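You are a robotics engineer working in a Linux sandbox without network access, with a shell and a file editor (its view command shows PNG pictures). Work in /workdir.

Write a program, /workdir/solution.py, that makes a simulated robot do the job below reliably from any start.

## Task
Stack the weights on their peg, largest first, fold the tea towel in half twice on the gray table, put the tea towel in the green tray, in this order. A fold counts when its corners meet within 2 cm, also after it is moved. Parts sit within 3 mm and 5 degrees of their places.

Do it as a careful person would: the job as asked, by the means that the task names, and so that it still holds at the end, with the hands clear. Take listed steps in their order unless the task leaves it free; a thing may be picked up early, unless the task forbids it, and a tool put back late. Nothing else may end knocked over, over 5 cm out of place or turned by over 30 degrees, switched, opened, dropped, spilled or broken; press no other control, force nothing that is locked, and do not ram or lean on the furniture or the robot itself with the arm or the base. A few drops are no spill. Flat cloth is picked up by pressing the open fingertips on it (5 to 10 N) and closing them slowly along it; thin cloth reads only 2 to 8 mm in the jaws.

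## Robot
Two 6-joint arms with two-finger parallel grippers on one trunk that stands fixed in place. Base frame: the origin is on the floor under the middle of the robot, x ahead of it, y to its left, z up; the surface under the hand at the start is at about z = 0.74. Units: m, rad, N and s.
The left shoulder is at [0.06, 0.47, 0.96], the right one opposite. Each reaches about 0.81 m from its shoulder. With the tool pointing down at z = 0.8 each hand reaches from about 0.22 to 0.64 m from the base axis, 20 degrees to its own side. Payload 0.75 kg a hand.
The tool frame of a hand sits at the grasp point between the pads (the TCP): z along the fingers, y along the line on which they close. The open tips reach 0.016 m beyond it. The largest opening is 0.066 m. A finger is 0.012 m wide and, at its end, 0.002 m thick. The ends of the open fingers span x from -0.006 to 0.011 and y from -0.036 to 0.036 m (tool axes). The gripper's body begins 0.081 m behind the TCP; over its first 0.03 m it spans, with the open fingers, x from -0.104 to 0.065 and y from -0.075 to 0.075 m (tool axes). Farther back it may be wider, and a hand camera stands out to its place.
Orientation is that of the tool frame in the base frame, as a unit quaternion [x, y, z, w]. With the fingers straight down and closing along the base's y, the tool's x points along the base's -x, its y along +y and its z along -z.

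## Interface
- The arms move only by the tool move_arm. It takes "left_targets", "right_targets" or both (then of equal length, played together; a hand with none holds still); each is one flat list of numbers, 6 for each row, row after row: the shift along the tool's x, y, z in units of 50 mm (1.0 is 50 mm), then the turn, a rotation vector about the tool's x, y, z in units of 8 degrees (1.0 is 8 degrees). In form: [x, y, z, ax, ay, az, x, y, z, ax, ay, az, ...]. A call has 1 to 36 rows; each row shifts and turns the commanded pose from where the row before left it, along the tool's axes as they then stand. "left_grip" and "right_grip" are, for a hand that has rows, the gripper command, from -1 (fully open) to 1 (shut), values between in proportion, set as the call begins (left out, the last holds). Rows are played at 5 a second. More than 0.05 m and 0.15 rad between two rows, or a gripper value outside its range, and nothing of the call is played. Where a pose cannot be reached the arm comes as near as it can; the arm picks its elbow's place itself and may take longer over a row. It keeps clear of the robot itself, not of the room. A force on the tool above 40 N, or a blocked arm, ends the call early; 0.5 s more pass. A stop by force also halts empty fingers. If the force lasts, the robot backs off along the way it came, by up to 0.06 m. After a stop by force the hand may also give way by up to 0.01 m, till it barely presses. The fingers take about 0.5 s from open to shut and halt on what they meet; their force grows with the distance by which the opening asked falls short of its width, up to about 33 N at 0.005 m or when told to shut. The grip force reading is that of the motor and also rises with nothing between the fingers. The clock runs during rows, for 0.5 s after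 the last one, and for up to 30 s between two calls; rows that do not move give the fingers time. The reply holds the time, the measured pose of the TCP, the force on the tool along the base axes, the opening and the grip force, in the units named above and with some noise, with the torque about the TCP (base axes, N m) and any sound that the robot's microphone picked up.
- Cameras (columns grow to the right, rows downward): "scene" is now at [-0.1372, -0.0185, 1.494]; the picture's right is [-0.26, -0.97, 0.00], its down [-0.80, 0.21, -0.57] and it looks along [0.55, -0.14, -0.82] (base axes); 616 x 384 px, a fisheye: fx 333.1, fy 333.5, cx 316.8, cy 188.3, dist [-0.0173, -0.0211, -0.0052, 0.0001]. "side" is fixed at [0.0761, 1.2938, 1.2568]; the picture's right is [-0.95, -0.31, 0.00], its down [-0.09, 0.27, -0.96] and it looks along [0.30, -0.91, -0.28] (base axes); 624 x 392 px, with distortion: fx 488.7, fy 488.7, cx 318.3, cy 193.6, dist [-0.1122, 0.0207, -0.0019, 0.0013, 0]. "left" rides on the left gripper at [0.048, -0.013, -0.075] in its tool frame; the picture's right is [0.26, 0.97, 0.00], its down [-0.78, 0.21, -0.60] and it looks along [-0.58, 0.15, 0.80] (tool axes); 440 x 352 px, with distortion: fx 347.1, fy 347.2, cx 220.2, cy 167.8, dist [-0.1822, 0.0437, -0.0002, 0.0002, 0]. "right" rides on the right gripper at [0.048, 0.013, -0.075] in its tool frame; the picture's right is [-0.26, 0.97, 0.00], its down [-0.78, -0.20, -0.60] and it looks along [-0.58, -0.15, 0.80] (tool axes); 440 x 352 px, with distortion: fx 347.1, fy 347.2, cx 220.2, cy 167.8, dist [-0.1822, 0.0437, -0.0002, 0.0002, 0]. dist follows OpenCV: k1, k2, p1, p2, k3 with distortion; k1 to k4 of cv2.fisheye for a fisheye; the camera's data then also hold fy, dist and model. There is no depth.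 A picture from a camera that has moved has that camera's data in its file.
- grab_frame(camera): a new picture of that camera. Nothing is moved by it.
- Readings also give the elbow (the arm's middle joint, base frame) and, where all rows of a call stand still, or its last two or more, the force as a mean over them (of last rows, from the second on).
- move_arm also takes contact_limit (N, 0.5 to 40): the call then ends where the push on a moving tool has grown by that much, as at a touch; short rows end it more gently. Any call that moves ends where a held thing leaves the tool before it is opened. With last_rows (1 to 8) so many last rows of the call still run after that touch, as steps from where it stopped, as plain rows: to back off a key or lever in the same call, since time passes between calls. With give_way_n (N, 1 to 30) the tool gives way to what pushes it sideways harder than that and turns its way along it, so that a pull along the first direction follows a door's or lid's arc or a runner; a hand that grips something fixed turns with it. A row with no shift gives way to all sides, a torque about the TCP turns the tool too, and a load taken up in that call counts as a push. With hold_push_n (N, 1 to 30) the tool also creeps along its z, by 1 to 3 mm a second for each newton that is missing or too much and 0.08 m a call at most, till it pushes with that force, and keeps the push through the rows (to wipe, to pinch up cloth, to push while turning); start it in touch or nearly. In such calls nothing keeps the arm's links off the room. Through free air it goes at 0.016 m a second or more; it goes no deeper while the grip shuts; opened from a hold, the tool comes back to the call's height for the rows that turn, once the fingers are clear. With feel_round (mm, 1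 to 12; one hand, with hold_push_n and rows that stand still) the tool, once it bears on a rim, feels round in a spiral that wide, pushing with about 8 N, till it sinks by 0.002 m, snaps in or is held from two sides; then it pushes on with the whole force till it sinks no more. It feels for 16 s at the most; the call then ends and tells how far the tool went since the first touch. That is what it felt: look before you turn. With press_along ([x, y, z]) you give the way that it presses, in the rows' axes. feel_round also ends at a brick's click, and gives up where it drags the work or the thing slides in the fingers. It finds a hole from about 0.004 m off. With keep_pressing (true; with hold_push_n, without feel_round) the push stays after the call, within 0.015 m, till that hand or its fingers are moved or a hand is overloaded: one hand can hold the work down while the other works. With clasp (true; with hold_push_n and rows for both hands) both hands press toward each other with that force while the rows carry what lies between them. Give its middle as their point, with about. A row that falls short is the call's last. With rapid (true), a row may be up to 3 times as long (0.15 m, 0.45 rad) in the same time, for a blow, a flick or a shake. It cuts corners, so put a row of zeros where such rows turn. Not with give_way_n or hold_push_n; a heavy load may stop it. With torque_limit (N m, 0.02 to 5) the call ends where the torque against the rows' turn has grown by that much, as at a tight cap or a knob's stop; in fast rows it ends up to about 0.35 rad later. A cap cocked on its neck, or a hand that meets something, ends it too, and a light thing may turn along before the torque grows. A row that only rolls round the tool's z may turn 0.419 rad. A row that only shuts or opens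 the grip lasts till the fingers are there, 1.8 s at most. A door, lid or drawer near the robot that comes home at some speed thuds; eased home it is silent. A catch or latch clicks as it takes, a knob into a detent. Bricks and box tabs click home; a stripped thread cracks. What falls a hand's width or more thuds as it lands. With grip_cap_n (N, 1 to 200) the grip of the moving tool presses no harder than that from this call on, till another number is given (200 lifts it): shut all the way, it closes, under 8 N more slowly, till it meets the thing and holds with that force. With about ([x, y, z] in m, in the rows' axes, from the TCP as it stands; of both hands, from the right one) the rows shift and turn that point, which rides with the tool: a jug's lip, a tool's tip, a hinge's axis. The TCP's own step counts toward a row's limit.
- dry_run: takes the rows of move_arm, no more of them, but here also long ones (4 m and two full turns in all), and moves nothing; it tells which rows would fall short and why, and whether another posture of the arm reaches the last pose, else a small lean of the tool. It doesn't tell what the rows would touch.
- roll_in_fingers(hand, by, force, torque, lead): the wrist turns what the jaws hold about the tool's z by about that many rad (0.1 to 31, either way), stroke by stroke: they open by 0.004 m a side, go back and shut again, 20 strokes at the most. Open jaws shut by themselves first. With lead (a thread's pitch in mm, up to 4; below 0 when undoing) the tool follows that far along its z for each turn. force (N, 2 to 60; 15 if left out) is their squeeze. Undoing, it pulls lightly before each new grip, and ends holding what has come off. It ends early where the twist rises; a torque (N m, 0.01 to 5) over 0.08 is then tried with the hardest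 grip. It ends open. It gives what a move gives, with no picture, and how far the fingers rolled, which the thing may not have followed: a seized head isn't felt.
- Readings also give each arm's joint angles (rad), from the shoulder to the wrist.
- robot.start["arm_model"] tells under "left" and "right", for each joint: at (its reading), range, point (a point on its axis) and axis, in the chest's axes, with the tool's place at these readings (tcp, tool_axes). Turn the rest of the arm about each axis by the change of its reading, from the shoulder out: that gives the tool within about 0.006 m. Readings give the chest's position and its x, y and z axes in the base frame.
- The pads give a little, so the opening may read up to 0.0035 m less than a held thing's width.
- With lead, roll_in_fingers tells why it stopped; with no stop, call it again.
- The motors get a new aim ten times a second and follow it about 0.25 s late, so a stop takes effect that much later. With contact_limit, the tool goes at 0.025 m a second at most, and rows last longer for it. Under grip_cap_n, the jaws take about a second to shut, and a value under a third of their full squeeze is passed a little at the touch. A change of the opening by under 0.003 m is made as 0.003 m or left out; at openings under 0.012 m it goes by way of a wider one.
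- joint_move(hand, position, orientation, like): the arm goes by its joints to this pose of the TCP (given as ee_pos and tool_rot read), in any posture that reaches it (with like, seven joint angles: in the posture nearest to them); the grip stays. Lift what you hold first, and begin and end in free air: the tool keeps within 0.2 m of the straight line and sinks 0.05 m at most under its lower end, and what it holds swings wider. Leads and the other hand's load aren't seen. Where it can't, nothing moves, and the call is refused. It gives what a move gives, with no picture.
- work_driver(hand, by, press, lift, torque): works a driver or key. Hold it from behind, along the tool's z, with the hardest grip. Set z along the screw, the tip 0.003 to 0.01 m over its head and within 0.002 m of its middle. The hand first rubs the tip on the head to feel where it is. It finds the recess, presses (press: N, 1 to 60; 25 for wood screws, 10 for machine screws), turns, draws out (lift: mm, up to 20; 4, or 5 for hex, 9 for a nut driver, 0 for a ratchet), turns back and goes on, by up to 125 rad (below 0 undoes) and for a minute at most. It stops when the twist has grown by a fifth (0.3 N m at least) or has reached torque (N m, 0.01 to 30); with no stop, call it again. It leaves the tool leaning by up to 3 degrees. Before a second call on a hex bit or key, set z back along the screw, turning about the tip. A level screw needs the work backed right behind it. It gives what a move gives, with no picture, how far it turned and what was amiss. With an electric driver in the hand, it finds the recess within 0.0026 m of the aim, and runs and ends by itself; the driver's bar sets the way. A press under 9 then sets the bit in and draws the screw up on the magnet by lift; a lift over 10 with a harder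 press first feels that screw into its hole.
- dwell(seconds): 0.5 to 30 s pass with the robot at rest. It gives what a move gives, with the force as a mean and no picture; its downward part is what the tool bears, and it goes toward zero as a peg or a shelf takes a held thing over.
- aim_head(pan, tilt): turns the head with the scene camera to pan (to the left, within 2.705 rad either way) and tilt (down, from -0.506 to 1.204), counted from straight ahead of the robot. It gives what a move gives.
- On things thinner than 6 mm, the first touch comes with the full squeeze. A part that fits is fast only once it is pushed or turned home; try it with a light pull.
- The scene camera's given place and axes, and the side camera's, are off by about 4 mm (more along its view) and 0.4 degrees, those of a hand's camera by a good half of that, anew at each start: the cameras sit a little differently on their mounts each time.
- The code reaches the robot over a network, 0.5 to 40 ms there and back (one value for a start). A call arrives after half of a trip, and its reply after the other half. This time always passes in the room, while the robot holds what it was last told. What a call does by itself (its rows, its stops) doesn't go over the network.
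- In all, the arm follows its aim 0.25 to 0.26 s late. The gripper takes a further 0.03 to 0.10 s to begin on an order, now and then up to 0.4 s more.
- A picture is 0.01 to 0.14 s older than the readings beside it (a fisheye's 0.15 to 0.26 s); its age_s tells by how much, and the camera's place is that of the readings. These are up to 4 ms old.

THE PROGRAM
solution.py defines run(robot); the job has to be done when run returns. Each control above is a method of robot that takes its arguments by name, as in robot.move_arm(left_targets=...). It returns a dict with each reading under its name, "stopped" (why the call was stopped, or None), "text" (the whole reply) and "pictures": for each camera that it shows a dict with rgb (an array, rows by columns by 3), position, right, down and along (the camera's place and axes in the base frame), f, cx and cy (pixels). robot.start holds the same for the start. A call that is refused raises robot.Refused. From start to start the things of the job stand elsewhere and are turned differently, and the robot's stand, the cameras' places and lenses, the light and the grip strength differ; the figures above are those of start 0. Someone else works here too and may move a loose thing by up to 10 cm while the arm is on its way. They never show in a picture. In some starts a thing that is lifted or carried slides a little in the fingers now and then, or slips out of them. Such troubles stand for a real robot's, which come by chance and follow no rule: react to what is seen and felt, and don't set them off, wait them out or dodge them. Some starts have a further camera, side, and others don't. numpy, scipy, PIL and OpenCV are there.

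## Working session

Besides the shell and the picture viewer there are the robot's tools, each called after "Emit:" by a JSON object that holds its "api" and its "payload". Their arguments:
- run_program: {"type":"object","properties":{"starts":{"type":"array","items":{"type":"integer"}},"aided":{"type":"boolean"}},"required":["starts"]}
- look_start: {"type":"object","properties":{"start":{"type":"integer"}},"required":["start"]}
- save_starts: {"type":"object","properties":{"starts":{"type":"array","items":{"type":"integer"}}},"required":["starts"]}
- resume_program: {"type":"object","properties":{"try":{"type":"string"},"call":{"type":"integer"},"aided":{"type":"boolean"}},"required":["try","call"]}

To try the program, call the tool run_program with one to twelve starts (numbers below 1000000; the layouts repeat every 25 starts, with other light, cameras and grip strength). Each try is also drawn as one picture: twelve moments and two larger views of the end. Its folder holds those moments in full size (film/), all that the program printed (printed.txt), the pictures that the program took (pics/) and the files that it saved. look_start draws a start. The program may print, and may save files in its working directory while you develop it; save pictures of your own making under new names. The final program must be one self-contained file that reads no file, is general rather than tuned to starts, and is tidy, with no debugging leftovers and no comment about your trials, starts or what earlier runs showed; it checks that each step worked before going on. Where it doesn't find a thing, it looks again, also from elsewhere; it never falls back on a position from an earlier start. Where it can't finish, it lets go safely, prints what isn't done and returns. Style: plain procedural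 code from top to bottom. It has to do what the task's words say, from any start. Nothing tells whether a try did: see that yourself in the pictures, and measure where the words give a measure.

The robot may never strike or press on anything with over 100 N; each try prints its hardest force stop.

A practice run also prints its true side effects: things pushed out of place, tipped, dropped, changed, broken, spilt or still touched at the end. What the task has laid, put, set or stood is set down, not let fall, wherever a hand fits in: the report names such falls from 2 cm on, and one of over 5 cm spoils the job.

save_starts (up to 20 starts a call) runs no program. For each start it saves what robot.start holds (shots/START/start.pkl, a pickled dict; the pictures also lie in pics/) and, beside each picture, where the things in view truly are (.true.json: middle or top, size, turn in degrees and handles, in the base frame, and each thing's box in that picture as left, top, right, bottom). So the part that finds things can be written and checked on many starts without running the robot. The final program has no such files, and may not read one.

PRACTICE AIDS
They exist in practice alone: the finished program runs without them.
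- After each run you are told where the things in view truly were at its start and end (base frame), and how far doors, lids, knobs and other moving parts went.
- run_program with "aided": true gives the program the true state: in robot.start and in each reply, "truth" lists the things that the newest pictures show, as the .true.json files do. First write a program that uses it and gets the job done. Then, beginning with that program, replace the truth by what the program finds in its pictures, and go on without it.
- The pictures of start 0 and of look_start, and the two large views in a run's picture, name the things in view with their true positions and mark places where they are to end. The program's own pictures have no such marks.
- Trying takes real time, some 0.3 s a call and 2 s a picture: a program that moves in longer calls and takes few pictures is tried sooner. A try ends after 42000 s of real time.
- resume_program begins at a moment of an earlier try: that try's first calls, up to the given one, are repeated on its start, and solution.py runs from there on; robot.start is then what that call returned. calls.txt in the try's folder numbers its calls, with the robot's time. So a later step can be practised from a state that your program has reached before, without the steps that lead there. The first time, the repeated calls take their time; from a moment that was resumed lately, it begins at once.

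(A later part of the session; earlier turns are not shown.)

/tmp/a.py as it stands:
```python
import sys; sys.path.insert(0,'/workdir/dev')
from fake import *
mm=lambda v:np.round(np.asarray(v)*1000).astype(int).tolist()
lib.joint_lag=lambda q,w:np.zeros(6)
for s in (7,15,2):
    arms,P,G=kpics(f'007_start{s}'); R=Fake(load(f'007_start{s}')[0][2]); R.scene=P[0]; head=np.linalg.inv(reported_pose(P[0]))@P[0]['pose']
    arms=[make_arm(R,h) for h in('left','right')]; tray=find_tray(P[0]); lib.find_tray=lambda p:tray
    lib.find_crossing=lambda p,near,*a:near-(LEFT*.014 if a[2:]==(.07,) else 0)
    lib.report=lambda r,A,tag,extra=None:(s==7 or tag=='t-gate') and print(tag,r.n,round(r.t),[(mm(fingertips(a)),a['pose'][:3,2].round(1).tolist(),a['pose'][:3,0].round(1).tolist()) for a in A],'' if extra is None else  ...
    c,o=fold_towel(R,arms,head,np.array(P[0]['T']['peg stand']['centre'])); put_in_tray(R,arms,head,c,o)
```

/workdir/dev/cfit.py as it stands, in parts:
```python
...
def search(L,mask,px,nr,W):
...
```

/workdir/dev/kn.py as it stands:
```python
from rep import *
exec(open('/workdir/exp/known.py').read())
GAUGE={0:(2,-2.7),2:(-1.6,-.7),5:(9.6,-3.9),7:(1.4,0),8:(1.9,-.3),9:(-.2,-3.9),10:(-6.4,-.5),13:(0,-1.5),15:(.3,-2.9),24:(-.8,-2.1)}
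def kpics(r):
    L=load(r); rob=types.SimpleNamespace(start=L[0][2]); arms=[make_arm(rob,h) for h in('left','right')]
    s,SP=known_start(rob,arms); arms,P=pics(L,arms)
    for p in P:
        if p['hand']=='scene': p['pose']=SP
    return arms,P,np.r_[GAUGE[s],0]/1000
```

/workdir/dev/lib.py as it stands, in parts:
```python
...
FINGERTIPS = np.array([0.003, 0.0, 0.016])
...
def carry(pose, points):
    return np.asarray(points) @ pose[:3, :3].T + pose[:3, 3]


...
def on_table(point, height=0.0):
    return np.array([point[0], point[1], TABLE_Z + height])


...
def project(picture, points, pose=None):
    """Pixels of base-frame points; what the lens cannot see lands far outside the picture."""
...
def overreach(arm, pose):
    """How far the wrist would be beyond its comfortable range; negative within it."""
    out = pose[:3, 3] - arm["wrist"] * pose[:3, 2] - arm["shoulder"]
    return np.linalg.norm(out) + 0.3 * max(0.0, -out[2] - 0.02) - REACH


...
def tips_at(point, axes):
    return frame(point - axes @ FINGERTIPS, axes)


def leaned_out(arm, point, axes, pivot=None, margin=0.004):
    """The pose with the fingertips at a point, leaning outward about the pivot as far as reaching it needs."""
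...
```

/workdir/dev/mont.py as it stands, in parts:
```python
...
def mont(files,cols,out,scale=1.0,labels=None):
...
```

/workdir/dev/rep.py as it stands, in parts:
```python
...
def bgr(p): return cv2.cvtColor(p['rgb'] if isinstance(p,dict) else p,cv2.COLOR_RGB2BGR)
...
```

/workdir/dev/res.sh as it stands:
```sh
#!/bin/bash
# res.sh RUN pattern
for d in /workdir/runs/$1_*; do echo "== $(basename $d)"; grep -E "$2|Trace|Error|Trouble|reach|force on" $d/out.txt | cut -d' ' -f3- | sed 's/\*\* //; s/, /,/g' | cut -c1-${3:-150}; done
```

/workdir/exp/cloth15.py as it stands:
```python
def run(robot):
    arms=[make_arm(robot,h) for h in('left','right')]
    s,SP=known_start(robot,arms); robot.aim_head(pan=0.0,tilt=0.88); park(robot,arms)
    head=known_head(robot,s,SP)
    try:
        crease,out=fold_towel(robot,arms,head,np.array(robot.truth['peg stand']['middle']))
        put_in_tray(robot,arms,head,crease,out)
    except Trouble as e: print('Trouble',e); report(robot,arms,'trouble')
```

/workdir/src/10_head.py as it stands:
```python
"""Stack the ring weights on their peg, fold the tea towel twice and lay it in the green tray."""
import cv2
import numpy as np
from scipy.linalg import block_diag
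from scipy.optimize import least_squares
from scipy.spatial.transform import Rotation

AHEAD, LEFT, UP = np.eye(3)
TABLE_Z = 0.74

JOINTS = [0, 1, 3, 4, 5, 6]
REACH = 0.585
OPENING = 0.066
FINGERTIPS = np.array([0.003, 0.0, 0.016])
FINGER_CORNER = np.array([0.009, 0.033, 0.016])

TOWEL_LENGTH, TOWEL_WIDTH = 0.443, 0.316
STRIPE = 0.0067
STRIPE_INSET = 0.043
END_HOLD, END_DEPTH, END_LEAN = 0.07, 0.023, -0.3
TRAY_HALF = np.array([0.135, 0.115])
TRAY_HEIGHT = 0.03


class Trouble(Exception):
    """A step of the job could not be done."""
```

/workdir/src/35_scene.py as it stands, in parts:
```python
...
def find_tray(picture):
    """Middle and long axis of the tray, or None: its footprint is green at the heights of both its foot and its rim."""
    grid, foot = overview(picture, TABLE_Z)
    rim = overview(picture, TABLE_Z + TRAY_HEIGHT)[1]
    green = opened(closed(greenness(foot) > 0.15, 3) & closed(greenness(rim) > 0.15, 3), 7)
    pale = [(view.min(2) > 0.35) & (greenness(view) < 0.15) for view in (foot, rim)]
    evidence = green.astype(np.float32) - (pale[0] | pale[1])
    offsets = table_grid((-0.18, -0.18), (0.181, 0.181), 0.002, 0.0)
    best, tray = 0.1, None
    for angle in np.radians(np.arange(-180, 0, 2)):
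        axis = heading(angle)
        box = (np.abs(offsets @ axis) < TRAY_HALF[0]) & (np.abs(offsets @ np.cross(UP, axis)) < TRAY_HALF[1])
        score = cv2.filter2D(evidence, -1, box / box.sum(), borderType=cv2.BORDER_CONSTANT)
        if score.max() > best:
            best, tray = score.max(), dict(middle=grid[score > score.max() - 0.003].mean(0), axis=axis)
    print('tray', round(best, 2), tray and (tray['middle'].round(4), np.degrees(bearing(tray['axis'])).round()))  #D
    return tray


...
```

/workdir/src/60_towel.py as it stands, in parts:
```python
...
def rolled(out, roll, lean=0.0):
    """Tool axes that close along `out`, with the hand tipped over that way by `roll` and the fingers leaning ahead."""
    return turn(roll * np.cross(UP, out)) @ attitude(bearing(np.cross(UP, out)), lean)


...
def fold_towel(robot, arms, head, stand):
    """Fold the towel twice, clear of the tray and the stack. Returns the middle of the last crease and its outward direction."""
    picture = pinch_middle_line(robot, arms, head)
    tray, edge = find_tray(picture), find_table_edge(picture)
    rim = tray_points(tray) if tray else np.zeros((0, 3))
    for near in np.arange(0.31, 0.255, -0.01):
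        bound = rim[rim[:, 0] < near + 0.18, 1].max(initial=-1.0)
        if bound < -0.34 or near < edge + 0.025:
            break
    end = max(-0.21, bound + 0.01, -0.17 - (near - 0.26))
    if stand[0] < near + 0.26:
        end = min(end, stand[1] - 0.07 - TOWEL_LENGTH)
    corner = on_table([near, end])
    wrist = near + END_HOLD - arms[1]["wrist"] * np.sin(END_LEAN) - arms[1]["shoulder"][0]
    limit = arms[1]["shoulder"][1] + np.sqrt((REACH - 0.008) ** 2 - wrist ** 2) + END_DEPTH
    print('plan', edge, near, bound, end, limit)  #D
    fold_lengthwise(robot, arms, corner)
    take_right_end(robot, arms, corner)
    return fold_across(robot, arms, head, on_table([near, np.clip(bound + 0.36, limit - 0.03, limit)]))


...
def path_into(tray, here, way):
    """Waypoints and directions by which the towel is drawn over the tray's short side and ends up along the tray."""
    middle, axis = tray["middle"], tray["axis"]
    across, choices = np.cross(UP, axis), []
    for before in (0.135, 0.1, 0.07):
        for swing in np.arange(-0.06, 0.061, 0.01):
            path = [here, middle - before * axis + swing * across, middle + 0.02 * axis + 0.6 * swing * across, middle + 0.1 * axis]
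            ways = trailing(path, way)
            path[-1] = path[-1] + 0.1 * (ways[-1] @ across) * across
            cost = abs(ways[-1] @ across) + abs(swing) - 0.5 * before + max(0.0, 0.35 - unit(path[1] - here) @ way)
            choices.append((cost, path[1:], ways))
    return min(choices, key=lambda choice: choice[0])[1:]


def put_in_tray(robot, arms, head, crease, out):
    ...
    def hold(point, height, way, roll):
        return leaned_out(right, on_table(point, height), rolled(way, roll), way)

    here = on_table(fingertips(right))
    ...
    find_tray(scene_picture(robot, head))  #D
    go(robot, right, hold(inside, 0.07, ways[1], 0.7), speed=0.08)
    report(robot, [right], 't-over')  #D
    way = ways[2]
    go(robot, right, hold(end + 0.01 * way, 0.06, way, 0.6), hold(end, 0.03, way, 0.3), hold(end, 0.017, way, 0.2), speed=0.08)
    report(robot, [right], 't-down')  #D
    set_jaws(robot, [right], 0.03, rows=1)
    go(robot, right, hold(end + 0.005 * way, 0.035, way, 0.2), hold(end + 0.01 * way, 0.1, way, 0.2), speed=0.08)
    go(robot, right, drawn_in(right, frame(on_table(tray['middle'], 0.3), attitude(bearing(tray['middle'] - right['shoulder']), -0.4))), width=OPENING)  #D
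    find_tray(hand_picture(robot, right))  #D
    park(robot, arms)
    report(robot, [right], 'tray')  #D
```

```bash
cd /workdir; cat > dev/ed.py <<'E'
def sub(f,a,b):
    f='/workdir/'+f; s=open(f).read(); assert s.count(a)==1,(f,s.count(a),a); open(f,'w').write(s.replace(a,b))
def fn(f,name,new):
    "replace a whole top-level function"
    import re
    f='/workdir/'+f; s=open(f).read(); m=re.search(r'^def %s\(.*?(?=\n\n\n|\Z)'%name,s,re.S|re.M); assert m,(f,name)
    s=s[:m.start()]+new.strip('\n')+s[m.end():] if new else s[:m.start()]+s[m.end():].lstrip('\n')
    open(f,'w').write(s.rstrip('\n')+'\n')
E
cd dev; python3 - <<'E'
from ed import *
sub('src/10_head.py','0.023, -0.3','0.023, -0.2')
sub('src/60_towel.py','np.arange(0.31, 0.255, -0.01)','np.arange(0.31, 0.235, -0.01)')
sub('src/60_towel.py','''        return leaned_out(right, on_table(point, height), rolled(way, roll), way)
''','''        while roll > 0.1 and overreach(right, tips_at(on_table(point, height), rolled(way, roll))) > -0.01:
            roll -= 0.05
        return leaned_out(right, on_table(point, height), rolled(way, roll))
''')
sub('src/60_towel.py','cost = abs(ways[-1] @ across) + abs(swing)','cost = max(0.15, abs(ways[-1] @ across)) + abs(swing)')
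sub('exp/cloth15.py',"['middle']","['centre']")
sub('src/35_scene.py','np.arange(-180, 0, 2)','np.arange(-180, 0, 3)')
E
cd ..; python3 dev/build.py exp/known.py exp/cloth15.py; python3 /tmp/a.py | grep -E '!!|plan|room|gate|rror'| cut -c1-250
```

```text
plan 0.2320000000000001 0.24999999999999994 -0.1360704159470348 -0.1260704159470348 0.04637212679848116
room 0.12568030558060625
t-gate 50 90 [([585, -223, 805], [-0.0, 0.1, -1.0], [-0.5, -0.8, -0.1])] [[585, -223, 740], [525, -330, 740], [479, -399, 740], [843, -537, 0], [243, -970, 0], [-175, -984, 0]]
plan 0.22000000000000008 0.23999999999999994 -0.24644022945689345 -0.14999999999999994 0.051914214387061154
room 0.08926375728789862
t-gate 49 88 [([478, -272, 805], [-0.4, 0.5, -0.8], [-0.8, -0.6, -0.0])] [[478, -272, 740], [442, -423, 740], [433, -503, 740], [589, -808, 0], [75, -997, 0], [-78, -997, 0]]
plan 0.27600000000000013 0.31 -1.0 -0.21 0.004176338195937025
room 1.0
t-gate 50 90 [([690, -300, 805], [0.3, 0.2, -0.9], [-0.4, -0.9, -0.3])] [[690, -300, 740], [654, -452, 740], [639, -530, 740], [884, -467, 0], [272, -962, 0], [-3, -1000, 0]]
```

Emit:
{"api": "run_program", "payload": {"starts": [0,2,5,7,8,9,10,13,15,24], "aided": true}}

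```text
start 0: the program ran to its end; ended at 136 s after 114 calls; force stops 0; side effects: none; picture: runs/024_start0/film.png
truly, at the start (base frame, m): peg stand middle [0.592, 0.283, 0.795], turned -162.0 degrees; blue pattern weight middle [0.38, 0.424, 0.756], turned 70.0 degrees; orange pattern weight middle [0.428, 0.293, 0.756], turned 91.0 degrees; purple pattern weight middle [0.285, 0.287, 0.754], turned -162.0 degrees; yellow pattern weight middle [0.531, 0.411, 0.756], turned -64.0 degrees; red pattern weight middle [0.619, 0.416, 0.747], turned -62.0 degrees; tea towel middle [0.482, -0.017, 0.741], its own corners [[0.321, 0.213, 0.741], [0.322, -0.23, 0.741], [0.637, -0.24, 0.742], [0.637, 0.203, 0.741]], 100% lying open; gray table top [0.632, -0.18, 0.74], turned 90.0 degrees; linen tray top [0.487, -0.432, 0.744], turned -101.0 degrees; weights board middle [0.442, 0.338, 0.744], turned 91.0 degrees
truly, at the end (base frame, m): peg stand middle [0.592, 0.283, 0.795], turned -162.0 degrees; blue pattern weight middle [0.38, 0.424, 0.756], turned 70.0 degrees; orange pattern weight middle [0.428, 0.293, 0.756], turned 91.0 degrees; purple pattern weight middle [0.285, 0.287, 0.754], turned -162.0 degrees; yellow pattern weight middle [0.531, 0.411, 0.756], turned -64.0 degrees; red pattern weight middle [0.619, 0.416, 0.747], turned -62.0 degrees; tea towel middle [0.486, -0.456, 0.749], its own corners [[0.426, -0.34, 0.746], [0.427, -0.345, 0.749], [0.412, -0.348, 0.75], [0.428, -0.348, 0.745]], 26% lying open; gray table top [0.632, -0.18, 0.74], turned 90.0 degrees; linen tray top [0.487, -0.432, 0.744], turned -101.0 degrees; green tray middle [0.487, -0.432, 0.755], turned -101.0 degrees; weights board middle [0.442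, 0.338, 0.744], turned 91.0 degrees

start 2: the program ran to its end; ended at 142 s after 117 calls; force stops 0; side effects: none; picture: runs/024_start2/film.png
truly, at the start (base frame, m): peg stand middle [0.672, 0.369, 0.793], turned 82.0 degrees; blue pattern weight middle [0.34, 0.391, 0.753], turned 134.0 degrees; orange pattern weight middle [0.497, 0.255, 0.756], turned -150.0 degrees; purple pattern weight middle [0.423, 0.314, 0.756], turned -87.0 degrees; yellow pattern weight middle [0.49, 0.383, 0.756], turned 88.0 degrees; red pattern weight middle [0.546, 0.4, 0.756], turned 56.0 degrees; tea towel middle [0.557, -0.019, 0.741], its own corners [[0.396, 0.211, 0.741], [0.397, -0.232, 0.741], [0.712, -0.242, 0.742], [0.712, 0.201, 0.741]], 100% lying open; gray table top [0.682, -0.18, 0.74], turned 90.0 degrees; linen tray top [0.644, -0.425, 0.744], turned -99.0 degrees; weights board middle [0.503, 0.338, 0.744], turned 88.0 degrees
truly, at the end (base frame, m): peg stand middle [0.672, 0.369, 0.793], turned 82.0 degrees; blue pattern weight middle [0.34, 0.391, 0.753], turned 134.0 degrees; orange pattern weight middle [0.497, 0.255, 0.756], turned -150.0 degrees; purple pattern weight middle [0.423, 0.314, 0.756], turned -87.0 degrees; yellow pattern weight middle [0.49, 0.383, 0.756], turned 88.0 degrees; red pattern weight middle [0.546, 0.4, 0.756], turned 56.0 degrees; tea towel middle [0.649, -0.452, 0.749], its own corners [[0.586, -0.335, 0.745], [0.588, -0.34, 0.748], [0.577, -0.341, 0.75], [0.597, -0.342, 0.745]], 26% lying open; gray table top [0.682, -0.18, 0.74], turned 90.0 degrees; linen tray top [0.644, -0.425, 0.744], turned -99.0 degrees

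start 5: the program ran to its end; ended at 92 s after 82 calls; force stops 0; side effects: none; picture: runs/024_start5/film.png
truly, at the start (base frame, m): peg stand middle [0.636, 0.272, 0.795], turned -80.0 degrees; blue pattern weight middle [0.335, 0.278, 0.753], turned -98.0 degrees; orange pattern weight middle [0.522, 0.19, 0.754], turned 65.0 degrees; purple pattern weight middle [0.47, 0.297, 0.756], turned 167.0 degrees; yellow pattern weight middle [0.568, 0.359, 0.756], turned -22.0 degrees; red pattern weight middle [0.376, 0.19, 0.752], turned -35.0 degrees; tea towel middle [0.521, -0.053, 0.741], its own corners [[0.359, 0.177, 0.741], [0.361, -0.267, 0.741], [0.677, -0.276, 0.742], [0.675, 0.167, 0.741]], 100% lying open; gray table top [0.682, -0.23, 0.74], turned 90.0 degrees; linen tray top [0.599, -0.489, 0.744], turned -84.0 degrees
truly, at the end (base frame, m): peg stand middle [0.636, 0.272, 0.795], turned -80.0 degrees; blue pattern weight middle [0.335, 0.278, 0.753], turned -98.0 degrees; orange pattern weight middle [0.522, 0.19, 0.754], turned 65.0 degrees; purple pattern weight middle [0.47, 0.297, 0.756], turned 167.0 degrees; yellow pattern weight middle [0.568, 0.359, 0.756], turned -22.0 degrees; red pattern weight middle [0.376, 0.19, 0.752], turned -35.0 degrees; tea towel middle [0.373, -0.119, 0.746], its own corners [[0.286, -0.002, 0.741], [0.318, 0.003, 0.753], [0.382, -0.239, 0.753], [0.312, 0.017, 0.742]], 31% lying open; gray table top [0.682, -0.23, 0.74], turned 90.0 degrees; linen tray top [0.599, -0.489, 0.744], turned -84.0 degrees; weights board middle [0.502, 0.295, 0.744], turned 90.0 degrees; green tray middle [0.599, -0.489, 0.755], turned -84.0 degrees

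start 7: the program ran to its end; ended at 54 s after 35 calls; force stops 0; side effects: tea towel is still touched; picture: runs/024_start7/film.png
truly, at the start (base frame, m): peg stand middle [0.614, 0.397, 0.793], turned 98.0 degrees; blue pattern weight middle [0.425, 0.473, 0.756], turned -80.0 degrees; orange pattern weight middle [0.384, 0.398, 0.756], turned 10.0 degrees; purple pattern weight middle [0.352, 0.486, 0.756], turned -63.0 degrees; yellow pattern weight middle [0.485, 0.329, 0.752], turned 12.0 degrees; red pattern weight middle [0.546, 0.526, 0.756], turned 92.0 degrees; tea towel middle [0.471, 0.097, 0.741], its own corners [[0.309, 0.327, 0.741], [0.311, -0.116, 0.741], [0.627, -0.126, 0.742], [0.625, 0.318, 0.741]], 100% lying open; gray table top [0.632, -0.08, 0.74], turned 90.0 degrees; linen tray top [0.494, -0.308, 0.744], turned -109.0 degrees; weights board middle [0.446, 0.438, 0.744], turned 92.0 degrees
truly, at the end (base frame, m): peg stand middle [0.614, 0.397, 0.793], turned 99.0 degrees; blue pattern weight middle [0.425, 0.473, 0.756], turned -80.0 degrees; orange pattern weight middle [0.384, 0.398, 0.756], turned 10.0 degrees; purple pattern weight middle [0.352, 0.486, 0.756], turned -63.0 degrees; yellow pattern weight middle [0.485, 0.329, 0.752], turned 10.0 degrees; red pattern weight middle [0.546, 0.526, 0.756], turned 92.0 degrees; tea towel middle [0.305, 0.076, 0.767], its own corners [[0.259, 0.302, 0.741], [0.255, -0.137, 0.749], [0.258, -0.151, 0.75], [0.263, 0.289, 0.741]], 35% lying open; gray table top [0.632, -0.08, 0.74], turned 90.0 degrees; linen tray top [0.494, -0.308, 0.744], turned -109.0 degrees; green tray middle [0.494, -0.308, 0.755], turned -109.0 degrees

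start 8: the program ran to its end; ended at 144 s after 118 calls; force stops 0; side effects: none; picture: runs/024_start8/film.png
truly, at the start (base frame, m): peg stand middle [0.597, 0.278, 0.792], turned -97.0 degrees; blue pattern weight middle [0.297, 0.421, 0.755], turned 11.0 degrees; orange pattern weight middle [0.418, 0.283, 0.753], turned -77.0 degrees; purple pattern weight middle [0.289, 0.319, 0.753], turned -33.0 degrees; yellow pattern weight middle [0.443, 0.368, 0.756], turned 48.0 degrees; red pattern weight middle [0.541, 0.384, 0.756], turned -114.0 degrees; tea towel middle [0.471, 0.047, 0.741], its own corners [[0.309, 0.277, 0.741], [0.311, -0.167, 0.741], [0.627, -0.176, 0.742], [0.625, 0.267, 0.741]], 100% lying open; gray table top [0.632, -0.13, 0.74], turned 90.0 degrees; linen tray top [0.594, -0.374, 0.744], turned -68.0 degrees; weights board middle [0.452, 0.395, 0.744], turned 90.0 degrees
truly, at the end (base frame, m): peg stand middle [0.588, 0.279, 0.792], turned -126.0 degrees; blue pattern weight middle [0.297, 0.421, 0.755], turned 11.0 degrees; orange pattern weight middle [0.418, 0.282, 0.752], turned -76.0 degrees; purple pattern weight middle [0.289, 0.319, 0.753], turned -33.0 degrees; yellow pattern weight middle [0.443, 0.368, 0.756], turned 48.0 degrees; red pattern weight middle [0.541, 0.384, 0.756], turned -114.0 degrees; tea towel middle [0.611, -0.39, 0.75], its own corners [[0.489, -0.323, 0.745], [0.512, -0.331, 0.749], [0.5, -0.327, 0.752], [0.495, -0.336, 0.745]], 26% lying open; gray table top [0.632, -0.13, 0.74], turned 90.0 degrees; linen tray top [0.594, -0.374, 0.744], turned -68.0 degrees; weights board middle [0.452, 0.395, 0.744], turned 90.0 degrees

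start 9: the program ran to its end; ended at 94 s after 82 calls; force stops 0; side effects: none; picture: runs/024_start9/film.png
truly, at the start (base frame, m): peg stand middle [0.317, 0.406, 0.795], turned -172.0 degrees; blue pattern weight middle [0.456, 0.31, 0.756], turned -177.0 degrees; orange pattern weight middle [0.614, 0.393, 0.753], turned 12.0 degrees; purple pattern weight middle [0.338, 0.278, 0.756], turned -174.0 degrees; yellow pattern weight middle [0.613, 0.316, 0.753], turned -90.0 degrees; red pattern weight middle [0.427, 0.252, 0.756], turned -97.0 degrees; tea towel middle [0.479, -0.013, 0.741], its own corners [[0.314, 0.214, 0.741], [0.323, -0.229, 0.741], [0.638, -0.233, 0.742], [0.63, 0.209, 0.741]], 100% lying open; gray table top [0.632, -0.18, 0.74], turned 90.0 degrees; linen tray top [0.591, -0.407, 0.744], turned -66.0 degrees; weights board middle [0.452, 0.345, 0.744], turned 90.0 degrees
truly, at the end (base frame, m): peg stand middle [0.317, 0.406, 0.795], turned -172.0 degrees; blue pattern weight middle [0.456, 0.31, 0.756], turned -177.0 degrees; orange pattern weight middle [0.614, 0.393, 0.753], turned 13.0 degrees; purple pattern weight middle [0.338, 0.278, 0.756], turned -174.0 degrees; yellow pattern weight middle [0.613, 0.316, 0.753], turned -90.0 degrees; red pattern weight middle [0.444, 0.259, 0.756], turned -85.0 degrees; tea towel middle [0.344, -0.113, 0.745], its own corners [[0.266, 0.009, 0.741], [0.309, -0.007, 0.745], [0.304, 0.004, 0.748], [0.266, -0.004, 0.741]], 29% lying open; gray table top [0.632, -0.18, 0.74], turned 90.0 degrees; linen tray top [0.591, -0.407, 0.744], turned -66.0 degrees; weights board middle [0.452, 0.345, 0.744], turned 90.0 degrees; green tray middle [0.591, -0.407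, 0.755], turned -66.0 degrees

start 10: the program ran to its end; ended at 140 s after 115 calls; force stops 0; side effects: none; picture: runs/024_start10/film.png
truly, at the start (base frame, m): peg stand middle [0.617, 0.24, 0.792], turned -57.0 degrees; blue pattern weight middle [0.453, 0.34, 0.756], turned 21.0 degrees; orange pattern weight middle [0.442, 0.24, 0.754], turned 91.0 degrees; purple pattern weight middle [0.294, 0.302, 0.754], turned 67.0 degrees; yellow pattern weight middle [0.615, 0.379, 0.752], turned -8.0 degrees; red pattern weight middle [0.538, 0.448, 0.753], turned -175.0 degrees; tea towel middle [0.471, -0.003, 0.741], its own corners [[0.309, 0.227, 0.741], [0.311, -0.217, 0.741], [0.627, -0.226, 0.742], [0.625, 0.217, 0.741]], 100% lying open; gray table top [0.632, -0.18, 0.74], turned 90.0 degrees; linen tray top [0.613, -0.431, 0.744], turned -102.0 degrees
truly, at the end (base frame, m): peg stand middle [0.615, 0.238, 0.792], turned -58.0 degrees; blue pattern weight middle [0.453, 0.34, 0.756], turned 21.0 degrees; orange pattern weight middle [0.442, 0.24, 0.754], turned 91.0 degrees; purple pattern weight middle [0.294, 0.302, 0.754], turned 67.0 degrees; yellow pattern weight middle [0.615, 0.379, 0.752], turned -8.0 degrees; red pattern weight middle [0.538, 0.448, 0.753], turned -175.0 degrees; tea towel middle [0.62, -0.454, 0.749], its own corners [[0.557, -0.337, 0.746], [0.564, -0.338, 0.749], [0.555, -0.34, 0.751], [0.568, -0.347, 0.745]], 25% lying open; gray table top [0.632, -0.18, 0.74], turned 90.0 degrees; linen tray top [0.613, -0.431, 0.744], turned -102.0 degrees; weights board middle [0.451, 0.343, 0.744], turned 92.0 degrees

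start 13: the program ran to its end; ended at 136 s after 119 calls; force stops 0; side effects: none; picture: runs/024_start13/film.png
truly, at the start (base frame, m): peg stand middle [0.38, 0.297, 0.795], turned -177.0 degrees; blue pattern weight middle [0.484, 0.282, 0.756], turned -167.0 degrees; orange pattern weight middle [0.391, 0.135, 0.755], turned 71.0 degrees; purple pattern weight middle [0.299, 0.328, 0.756], turned 85.0 degrees; yellow pattern weight middle [0.292, 0.262, 0.756], turned -17.0 degrees; red pattern weight middle [0.565, 0.159, 0.754], turned -138.0 degrees; tea towel middle [0.421, -0.103, 0.741], its own corners [[0.259, 0.127, 0.741], [0.262, -0.316, 0.741], [0.577, -0.326, 0.742], [0.575, 0.118, 0.741]], 100% lying open; gray table top [0.582, -0.28, 0.74], turned 90.0 degrees; linen tray top [0.484, -0.544, 0.744], turned -67.0 degrees; weights board middle [0.413, 0.234, 0.744], turned 87.0 degrees
truly, at the end (base frame, m): peg stand middle [0.38, 0.297, 0.795], turned -177.0 degrees; blue pattern weight middle [0.484, 0.282, 0.756], turned -167.0 degrees; orange pattern weight middle [0.391, 0.135, 0.755], turned 71.0 degrees; purple pattern weight middle [0.299, 0.328, 0.756], turned 85.0 degrees; yellow pattern weight middle [0.292, 0.262, 0.756], turned -17.0 degrees; red pattern weight middle [0.565, 0.159, 0.754], turned -138.0 degrees; tea towel middle [0.497, -0.57, 0.75], its own corners [[0.393, -0.486, 0.745], [0.397, -0.493, 0.749], [0.391, -0.498, 0.751], [0.397, -0.498, 0.745]], 25% lying open; gray table top [0.582, -0.28, 0.74], turned 90.0 degrees; linen tray top [0.484, -0.544, 0.744], turned -67.0 degrees; green tray middle [0.484, -0.544, 0.755], turned -67.0 degrees

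start 15: the program ran to its end; ended at 138 s after 122 calls; force stops 0; side effects: none; picture: runs/024_start15/film.png
truly, at the start (base frame, m): peg stand middle [0.54, 0.232, 0.793], turned 91.0 degrees; blue pattern weight middle [0.32, 0.391, 0.756], turned 89.0 degrees; orange pattern weight middle [0.369, 0.316, 0.756], turned 165.0 degrees; purple pattern weight middle [0.29, 0.321, 0.756], turned 108.0 degrees; yellow pattern weight middle [0.407, 0.428, 0.756], turned -141.0 degrees; red pattern weight middle [0.301, 0.257, 0.756], turned 171.0 degrees; tea towel middle [0.421, -0.003, 0.741], its own corners [[0.259, 0.227, 0.741], [0.261, -0.217, 0.741], [0.577, -0.226, 0.742], [0.575, 0.217, 0.741]], 100% lying open; gray table top [0.582, -0.18, 0.74], turned 90.0 degrees; linen tray top [0.437, -0.404, 0.744], turned -102.0 degrees; weights board middle [0.419, 0.344, 0.744], turned 89.0 degrees
truly, at the end (base frame, m): peg stand middle [0.54, 0.23, 0.793], turned 91.0 degrees; blue pattern weight middle [0.32, 0.391, 0.756], turned 89.0 degrees; orange pattern weight middle [0.369, 0.316, 0.756], turned 165.0 degrees; purple pattern weight middle [0.29, 0.321, 0.756], turned 108.0 degrees; yellow pattern weight middle [0.407, 0.428, 0.756], turned -141.0 degrees; red pattern weight middle [0.301, 0.257, 0.756], turned 171.0 degrees; tea towel middle [0.441, -0.44, 0.751], its own corners [[0.373, -0.309, 0.746], [0.417, -0.462, 0.747], [0.373, -0.324, 0.75], [0.375, -0.319, 0.745]], 25% lying open; gray table top [0.582, -0.18, 0.74], turned 90.0 degrees; linen tray top [0.437, -0.404, 0.744], turned -102.0 degrees; green tray middle [0.437, -0.404, 0.755], turned -102.0 degrees; weights board middle [0.419, 0.344,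 0.744], turned 89.0 degrees

start 24: the program ran to its end; ended at 133 s after 115 calls; force stops 0; side effects: none; picture: runs/024_start24/film.png
truly, at the start (base frame, m): peg stand middle [0.591, 0.307, 0.795], turned 87.0 degrees; blue pattern weight middle [0.301, 0.292, 0.756], turned 16.0 degrees; orange pattern weight middle [0.465, 0.177, 0.756], turned 170.0 degrees; purple pattern weight middle [0.366, 0.218, 0.756], turned 107.0 degrees; yellow pattern weight middle [0.292, 0.181, 0.755], turned -12.0 degrees; red pattern weight middle [0.578, 0.192, 0.756], turned 101.0 degrees; tea towel middle [0.466, -0.12, 0.741], its own corners [[0.305, 0.11, 0.741], [0.306, -0.333, 0.741], [0.622, -0.343, 0.742], [0.62, 0.1, 0.741]], 100% lying open; gray table top [0.632, -0.28, 0.74], turned 90.0 degrees; linen tray top [0.553, -0.553, 0.744], turned -90.0 degrees; weights board middle [0.447, 0.244, 0.744], turned 89.0 degrees
truly, at the end (base frame, m): peg stand middle [0.591, 0.307, 0.795], turned 87.0 degrees; blue pattern weight middle [0.301, 0.292, 0.756], turned 16.0 degrees; orange pattern weight middle [0.492, 0.163, 0.756], turned 147.0 degrees; purple pattern weight middle [0.366, 0.218, 0.756], turned 107.0 degrees; yellow pattern weight middle [0.292, 0.181, 0.754], turned -12.0 degrees; red pattern weight middle [0.578, 0.192, 0.756], turned 101.0 degrees; tea towel middle [0.555, -0.59, 0.75], its own corners [[0.466, -0.492, 0.746], [0.468, -0.5, 0.749], [0.459, -0.503, 0.75], [0.471, -0.499, 0.745]], 25% lying open; gray table top [0.632, -0.28, 0.74], turned 90.0 degrees; linen tray top [0.553, -0.553, 0.744], turned -90.0 degrees; green tray middle [0.553, -0.553, 0.755], turned -90.0 degrees
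```

```bash
cd /workdir; dev/res.sh 024 '\*\* (r-shut|fold1|fold2|tray)|stopped' 115 | sed 's/pairs //; s/spread/sp/'; grep -E 'crossing|up|down|half' runs/024_start9/out.txt | tail -14 | cut -c1-170
```

```text
== 024_start0
fold1 [[0,12,1],[-1,12,1]] e [3,440,10] sp 452 at [251,281] 0.768 0.51 [1.9,1.9] 
r-shut [[-1,11,9],[1,14,4]] e [-9,440,1] sp 453 at [250,276] 0.88 0.33 [2.2,2.2] 
fold2 [[-1,12,0],[9,-6,-2]] e [-2,-12,-4] sp 22 at [246,21] 0.771 0.28 [65.9,65.9] 
tray [[-2,8,1],[15,3,-1]] e [8,3,-4] sp 17 at [427,-344] 0.778 0.26 [65.9] 
== 024_start10
fold1 [[-9,10,0],[-5,12,1]] e [18,440,-1] sp 451 at [330,238] 0.774 0.5 [2.0,2.2] 
r-shut [[-8,12,0],[-6,13,5]] e [18,440,-6] sp 453 at [337,231] 0.879 0.35 [2.0,2.5] 
fold2 [[-8,11,1],[9,-1,-2]] e [-9,-14,-3] sp 21 at [314,-40] 0.767 0.27 [65.7,66.1] 
tray [[-11,10,1],[9,2,-2]] e [3,-3,-4] sp 16 at [562,-342] 0.772 0.25 [66.1] 
== 024_start13
fold1 [[-4,13,0],[-7,12,1]] e [5,432,9] sp 445 at [315,222] 0.772 0.49 [2.1,2.1] 
r-shut [[-4,13,0],[-3,13,1]] e [3,438,6] sp 451 at [318,222] 0.884 0.33 [1.8,2.1] 
fold2 [[-3,12,1],[7,-1,-2]] e [3,-2,-4] sp 13 at [312,-40] 0.767 0.28 [65.8,66.0] 
tray [[-4,12,0],[6,5,-2]] e [1,4,-5] sp 14 at [395,-492] 0.782 0.25 [66.0] 
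== 024_start15
fold1 [[-5,12,-1],[-5,12,1]] e [14,440,0] sp 452 at [256,295] 0.774 0.5 [2.1,2.1] 
r-shut [[0,13,-2],[-44,56,9]] e [39,418,-10] sp 453 at [258,286] 0.877 0.35 [2.1,1.8] 
fold2 [[-1,13,0],[59,-155,-1]] e [-29,70,-3] sp 166 at [238,26] 0.795 0.26 [65.8,66.0] 
tray [[-2,10,1],[44,-138,-3]] e [-21,79,-3] sp 159 at [374,-314] 0.79 0.25 [65.8] 
== 024_start2
fold1 [[-9,13,0],[-4,11,1]] e [4,441,-1] sp 453 at [318,231] 0.77 0.48 [1.9,1.9] 
r-shut [[-9,12,0],[-4,12,4]] e [11,441,-7] sp 453 at [326,225] 0.884 0.34 [2.2,2.6] 
fold2 [[-9,10,1],[10,2,-2]] e [5,-4,-4] sp 17 at [310,-43] 0.766 0.27 [65.6,65.6] 
tray [[-11,7,0],[11,1,-2]] e [9,2,-4] sp 21 at [591,-338] 0.777 0.26 [65.9] 
== 024_start24
fold1 [[-1,11,-5],[-2,13,1]] e [2,437,13] sp 449 at [312,226] 0.77 0.5 [2.0,2.0] 
r-shut [[-1,10,-1],[1,14,2]] e [0,438,4] sp 450 at [318,224] 0.884 0.34 [2.0,2.2] 
fold2 [[0,12,1],[9,0,-3]] e [2,-6,-4] sp 15 at [313,-43] 0.771 0.27 [66.0,66.0] 
tray [[-5,7,1],[9,3,-1]] e [5,6,-4] sp 14 at [468,-496] 0.789 0.25 [66.0] 
== 024_start5
fold1 [[-10,16,0],[-6,12,1]] e [27,439,-1] sp 453 at [326,239] 0.775 0.51 [2.0,2.0] 
r-shut [[-9,14,0],[-35,5,15]] e [7,434,-8] sp 444 at [326,232] 0.88 0.34 [2.0,1.5] 
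fold2 [[-26,-19,-1],[-64,242,0]] e [-51,126,-11] sp 266 at [299,8] 0.787 0.31 [65.8,65.5] 
Trouble the towel's corners do not meet
== 024_start7
fold1 [[-5,14,0],[-4,13,1]] e [10,442,-1] sp 456 at [254,304] 0.77 0.5 [2.5,1.5] 
   [call 33 right hand out of reach,approached as far as the arm can: row 7 (row 7: the arm would meet the robot's 
Trouble right hand out of reach,approached as far as the arm can
== 024_start8
fold1 [[2,13,0],[-2,14,1]] e [-1,442,-1] sp 455 at [249,284] 0.768 0.51 [1.8,1.8] 
r-shut [[1,13,0],[-2,14,3]] e [-5,442,-4] sp 455 at [250,282] 0.883 0.35 [2.1,2.7] 
fold2 [[1,13,0],[7,-8,-2]] e [-19,-3,-5] sp 24 at [248,8] 0.773 0.26 [66.0,65.7] 
tray [[-6,13,0],[12,-4,-3]] e [-14,-1,-6] sp 25 at [492,-330] 0.776 0.26 [65.4] 
== 024_start9
fold1 [[2,14,1],[-3,16,2]] e [17,441,4] sp 456 at [272,279] 0.771 0.5 [2.4,2.0] 
r-shut [[1,13,3],[-4,15,1]] e [10,439,4] sp 453 at [274,272] 0.876 0.34 [2.2,2.4] 
fold2 [[0,13,0],[5,-11,-3]] e [-40,4,-6] sp 46 at [266,2] 0.769 0.29 [65.6,65.8] 
Trouble the towel's corners do not meet
[9 12s] crossing 0.34 [351.8 166.  742. ] [-0.  1.  0.]
[43 68s] crossing 0.36 [303. -49. 743.] [  3. -39.   0.]
[45 68s] ** up pairs [[0,13,0],[0,15,-7]] e [-8,295,-254] spread 402 at [264,-4] 1.009 0.33 [65.6, 2.4] 
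[48 72s] ** half pairs [[0,13,0],[6,25,-12]] e [-3,106,-114] spread 173 at [264,-4] 0.865 0.28 [65.6, 2.4] 
[49 72s] crossing 0.37 [303. -49. 743.] [ 0. -0.  0.]
[57 79s] ** down pairs [[0,14,0],[7,4,-17]] e [-4,17,-39] spread 54 at [267,6] 0.791 0.26 [65.6, 2.4] [[336,-35,760],[336,-36,761]]
[58 79s] crossing 0.2 [276. -31. 747.] [-27.  18.   0.]
[63 83s] ** down pairs [[1,13,0],[9,6,-18]] e [-39,22,-40] spread 68 at [268,6] 0.791 0.29 [65.6, 2.4] [[364,-53,760],[363,-52,761]]
[64 83s] crossing 0.25 [312. -40. 747.] [9. 9. 0.]
[69 87s] ** down pairs [[0,13,0],[11,7,-20]] e [-31,28,-39] spread 67 at [266,2] 0.791 0.28 [65.6, 2.4] [[355,-59,760],[354,-59,761]]
[70 87s] crossing 0.29 [294. -43. 747.] [-9.  6.  0.]
[74 89s] ** down pairs [[0,13,0],[9,7,-18]] e [-41,30,-43] spread 75 at [266,2] 0.793 0.29 [65.6, 2.4] [[364,-63,762],[363,-63,761]]
[75 89s] crossing 0.27 [309. -45. 747.] [6. 4. 0.]
[80 93s] crossing 0.37 [337. -49. 747.] [34. -0.  0.]
```

```bash
cd /workdir/dev; python3 tags.py 024 5,9,15,10 'r-open|r-in|half' right,scene 6 0.62
```

```text
24
```

View /workdir/view/a.png

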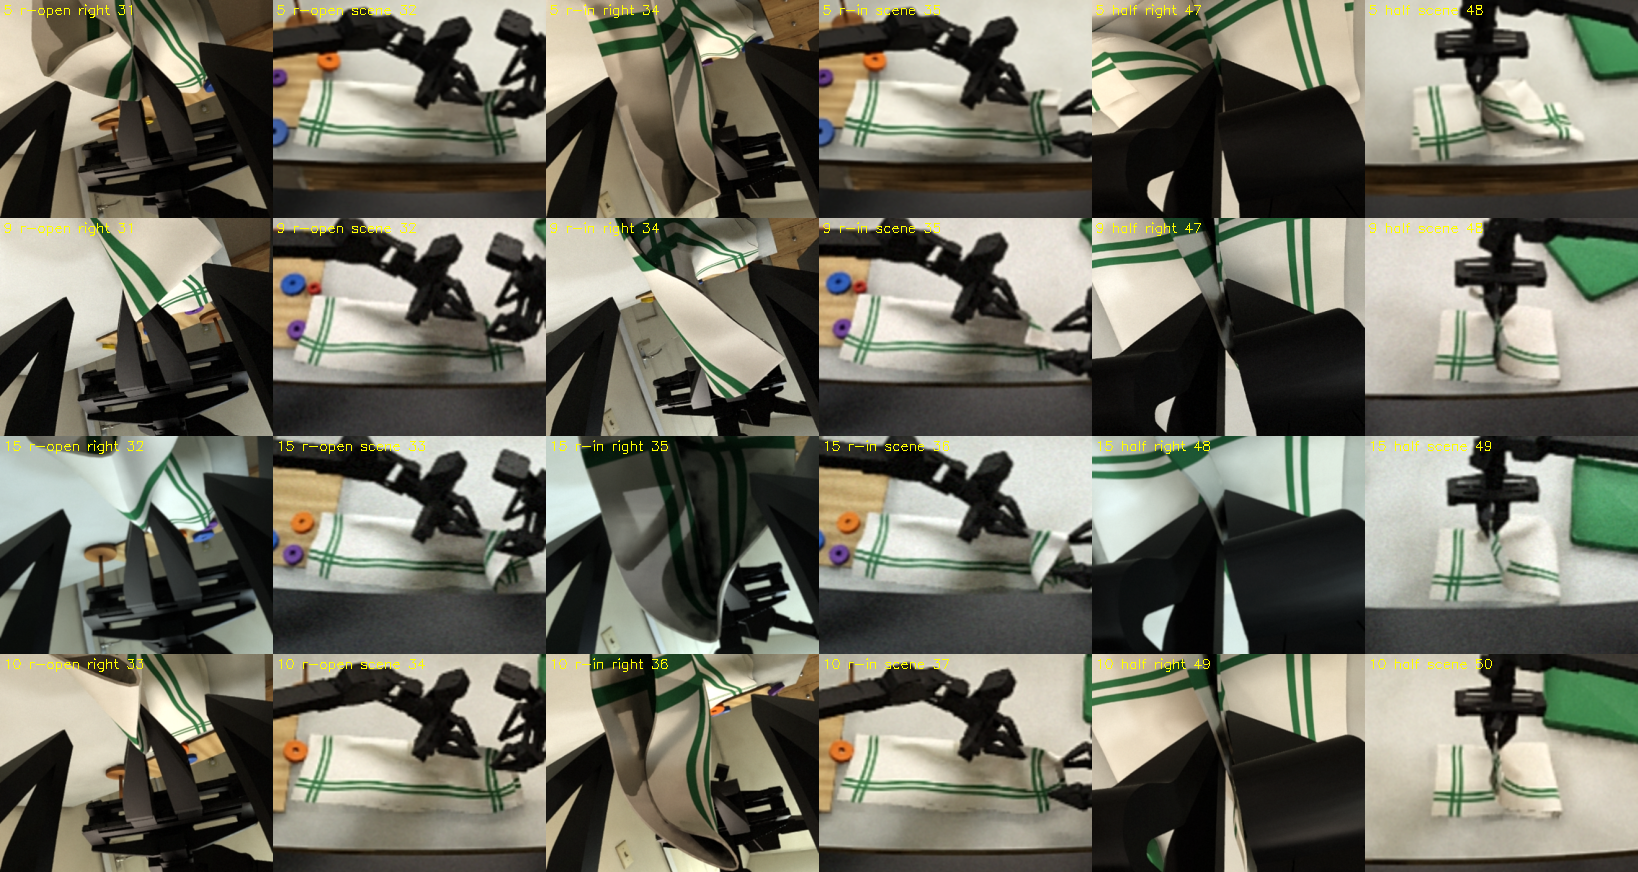

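```bash
cd /workdir; for s in 0 2 8 10 13 24; do echo == $s; sed -n '/\*\* half/,/room/p' runs/024_start$s/out.txt | cut -d' ' -f3- | sed 's/\*\* //; s/pairs//; s/spread.*\] \[\[/ [[/; s/crossing//' | grep -v -E 'tray|room|half' | cut -c1-75 | tr '\n' ';'; echo; done; grep -h "out of reach" runs/024_start7/out.txt | head -1; cd dev; cat > /tmp/a.py <<'E'
import sys,re; sys.path.insert(0,'/workdir/dev')
from kn import *
ims=[];lb=[]
for s in (0,2,8,9,10,13,24):
    r=f'024_start{s}'; arms,P,G=kpics(r)
    n=[int(m[1]) for l in open(f'/workdir/runs/{r}/out.txt') if (m:=re.match(r'\[(\d+) \d+s\] \*\* (\S+)',l)) and m[2]=='down'][0]
    p=[p for p in P if p['hand']=='scene' and p['call']<=n][-1]; h=[p for p in P if p['hand']=='right' and p['call']<=n][-1]
    px=project(p,[carry(h['tool'],FINGERTIPS)])[0]
    ims.append(cv2.resize(cv2.getRectSubPix(bgr(p),(70,56),(float(px[0])+10,float(px[1])+8)),(440,352),interpolation=cv2.INTER_CUBIC)); ims.append(bgr(h)); lb+=[str(s)]*2
mont(ims,6,'/workdir/view/a.png',.6,lb)
E
python3 /tmp/a.py
```

```text
== 0
 0.4 [289.  -16.6 743. ] [ 0. -1.  0.];down  [[0,12,0],[8,1,-14]] e [-6,6,-39]  [[322,-4,758],[322,-4,758]]; 0.27 [291.9  -7.5 747. ] [2.8 9.1 0. ];down  [[0,12,0],[9,2,-15]] e [-4,4,-35]  [[319,-11,757],[319,-11,758]]; 0.27 [286.  -15.7 747. ] [-3.   0.9  0. ];down  [[0,12,0],[9,5,-16]] e [-6,5,-38]  [[322,-10,758],[322,-10,758]]; 0.29 [290.9 -12.6 747. ] [1.9 4.  0. ];fold2  [[-1,12,0],[9,-6,-2]] e [-2,-12,-4] spread 22 at [246,21] 0.771 0.28; 0.38 [287.8  -5.6 747. ] [-1.2 11.   0. ];
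== 2
 0.39 [344.  -83.9 743. ] [-1. -0.  0.];down  [[-8,11,0],[11,7,-6]] e [-5,15,-35]  [[379,-71,755],[379,-72,756]]; 0.31 [347.2 -88.7 747. ] [ 3.2 -4.9  0. ];down  [[-8,11,0],[12,6,-6]] e [-2,9,-36]  [[377,-64,755],[376,-65,756]]; 0.34 [349.7 -74.6 747. ] [5.7 9.2 0. ];down  [[-9,10,0],[12,7,-6]] e [2,12,-34]  [[370,-72,755],[370,-72,756]]; 0.29 [340.1 -87.  747. ] [-3.9 -3.1  0. ];down  [[-9,10,0],[11,8,-7]] e [-1,11,-37]  [[374,-67,755],[374,-67,756]]; 0.29 [342.  -83.9 747. ] [-2.  -0.1  0. ];fold2  [[-9,10,1],[10,2,-2]] e [5,-4,-4] spread 17 at [310,-43] 0.766 0.27 ; 0.37 [341.7 -76.9 747. ] [-2.3  6.9  0. ];
== 8
 0.4 [286.  -30.1 743. ] [ 0. -0.  0.];down  [[1,14,0],[7,-5,-10]] e [-11,6,-21]  [[320,-17,754],[320,-17,754]]; 0.33 [272.9 -27.5 747. ] [-13.1   2.6   0. ];down  [[1,13,0],[6,-5,-10]] e [-25,3,-25]  [[334,-18,754],[333,-18,754]]; 0.38 [292.9 -25.9 747. ] [6.9 4.2 0. ];down  [[1,13,0],[7,-4,-11]] e [-20,2,-19]  [[325,-21,753],[326,-20,754]]; 0.34 [277.9 -27.4 747. ] [-8.1  2.8  0. ];down  [[1,13,0],[7,-4,-12]] e [-25,3,-25]  [[335,-20,754],[334,-21,754]]; 0.36 [292.9 -26.9 747. ] [6.9 3.2 0. ];fold2  [[1,13,0],[7,-8,-2]] e [-19,-3,-5] spread 24 at [248,8] 0.773 0.26 [; 0.39 [301.9 -26.7 747. ] [15.9  3.5  0. ];
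== 10
 0.37 [352. -81. 743.] [ 0. -0.  0.];down  [[-8,11,0],[12,28,-25]] e [-16,18,-33]  [[386,-69,752],[387,-70,753]]; 0.32 [354. -92. 747.] [  2. -11.   0.];down  [[-8,11,0],[12,28,-25]] e [-16,5,-33]  [[386,-57,753],[385,-57,753]]; 0.31 [353. -76. 747.] [1. 5. 0.];down  [[-8,11,0],[13,30,-25]] e [-17,8,-33]  [[383,-60,752],[384,-60,753]]; 0.33 [352. -82. 747.] [ 0. -1.  0.];fold2  [[-8,11,1],[9,-1,-2]] e [-9,-14,-3] spread 21 at [314,-40] 0.767 0.2; 0.38 [354.9 -66.  747. ] [ 2.9 15.   0. ];
== 13
 0.39 [349.  -84.5 743. ] [ 0. -0.  0.];down  [[-3,12,0],[9,7,-12]] e [-7,12,-35]  [[384,-72,760],[384,-73,759]]; 0.36 [356.  -84.3 747. ] [7.  0.1 0. ];down  [[-3,12,0],[8,7,-12]] e [2,14,-35]  [[376,-71,759],[377,-71,759]]; 0.32 [350.9 -78.4 747. ] [1.9 6.  0. ];down  [[-3,11,0],[9,8,-12]] e [3,14,-33]  [[374,-75,759],[375,-75,759]]; 0.32 [345.1 -87.5 747. ] [-3.9 -3.1  0. ];down  [[-3,11,0],[8,7,-12]] e [1,13,-36]  [[379,-70,760],[379,-70,759]]; 0.35 [351.  -83.4 747. ] [2. 1. 0.];fold2  [[-3,12,1],[7,-1,-2]] e [3,-2,-4] spread 13 at [312,-40] 0.767 0.28 ; 0.39 [346.9 -76.5 747. ] [-2.1  8.   0. ];
== 24
 0.39 [351.  -85.6 743. ] [ 0. -0.  0.];down  [[-1,12,0],[10,2,-5]] e [-9,9,-34]  [[386,-74,758],[386,-75,757]]; 0.34 [359.  -82.6 747. ] [8.  3.1 0. ];down  [[0,12,0],[10,2,-5]] e [-1,12,-30]  [[378,-76,755],[378,-76,757]]; 0.34 [350.  -90.7 747. ] [-1. -5.  0.];down  [[0,12,0],[10,2,-5]] e [-1,6,-33]  [[379,-70,757],[379,-69,757]]; 0.34 [351.9 -78.6 747. ] [0.9 7.  0. ];down  [[0,12,0],[10,4,-6]] e [-1,8,-30]  [[377,-74,756],[378,-74,757]]; 0.35 [350.  -84.7 747. ] [-1.  1.  0.];fold2  [[0,12,1],[9,0,-3]] e [2,-6,-4] spread 15 at [313,-43] 0.771 0.27 [6; 0.39 [348.9 -77.7 747. ] [-2.1  8.   0. ];
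[33 54s]    [call 33 right hand out of reach, approached as far as the arm can: row 7 (row 7: the arm would meet the robot's body; short by 0.005 m and 0.035 rad)]
```

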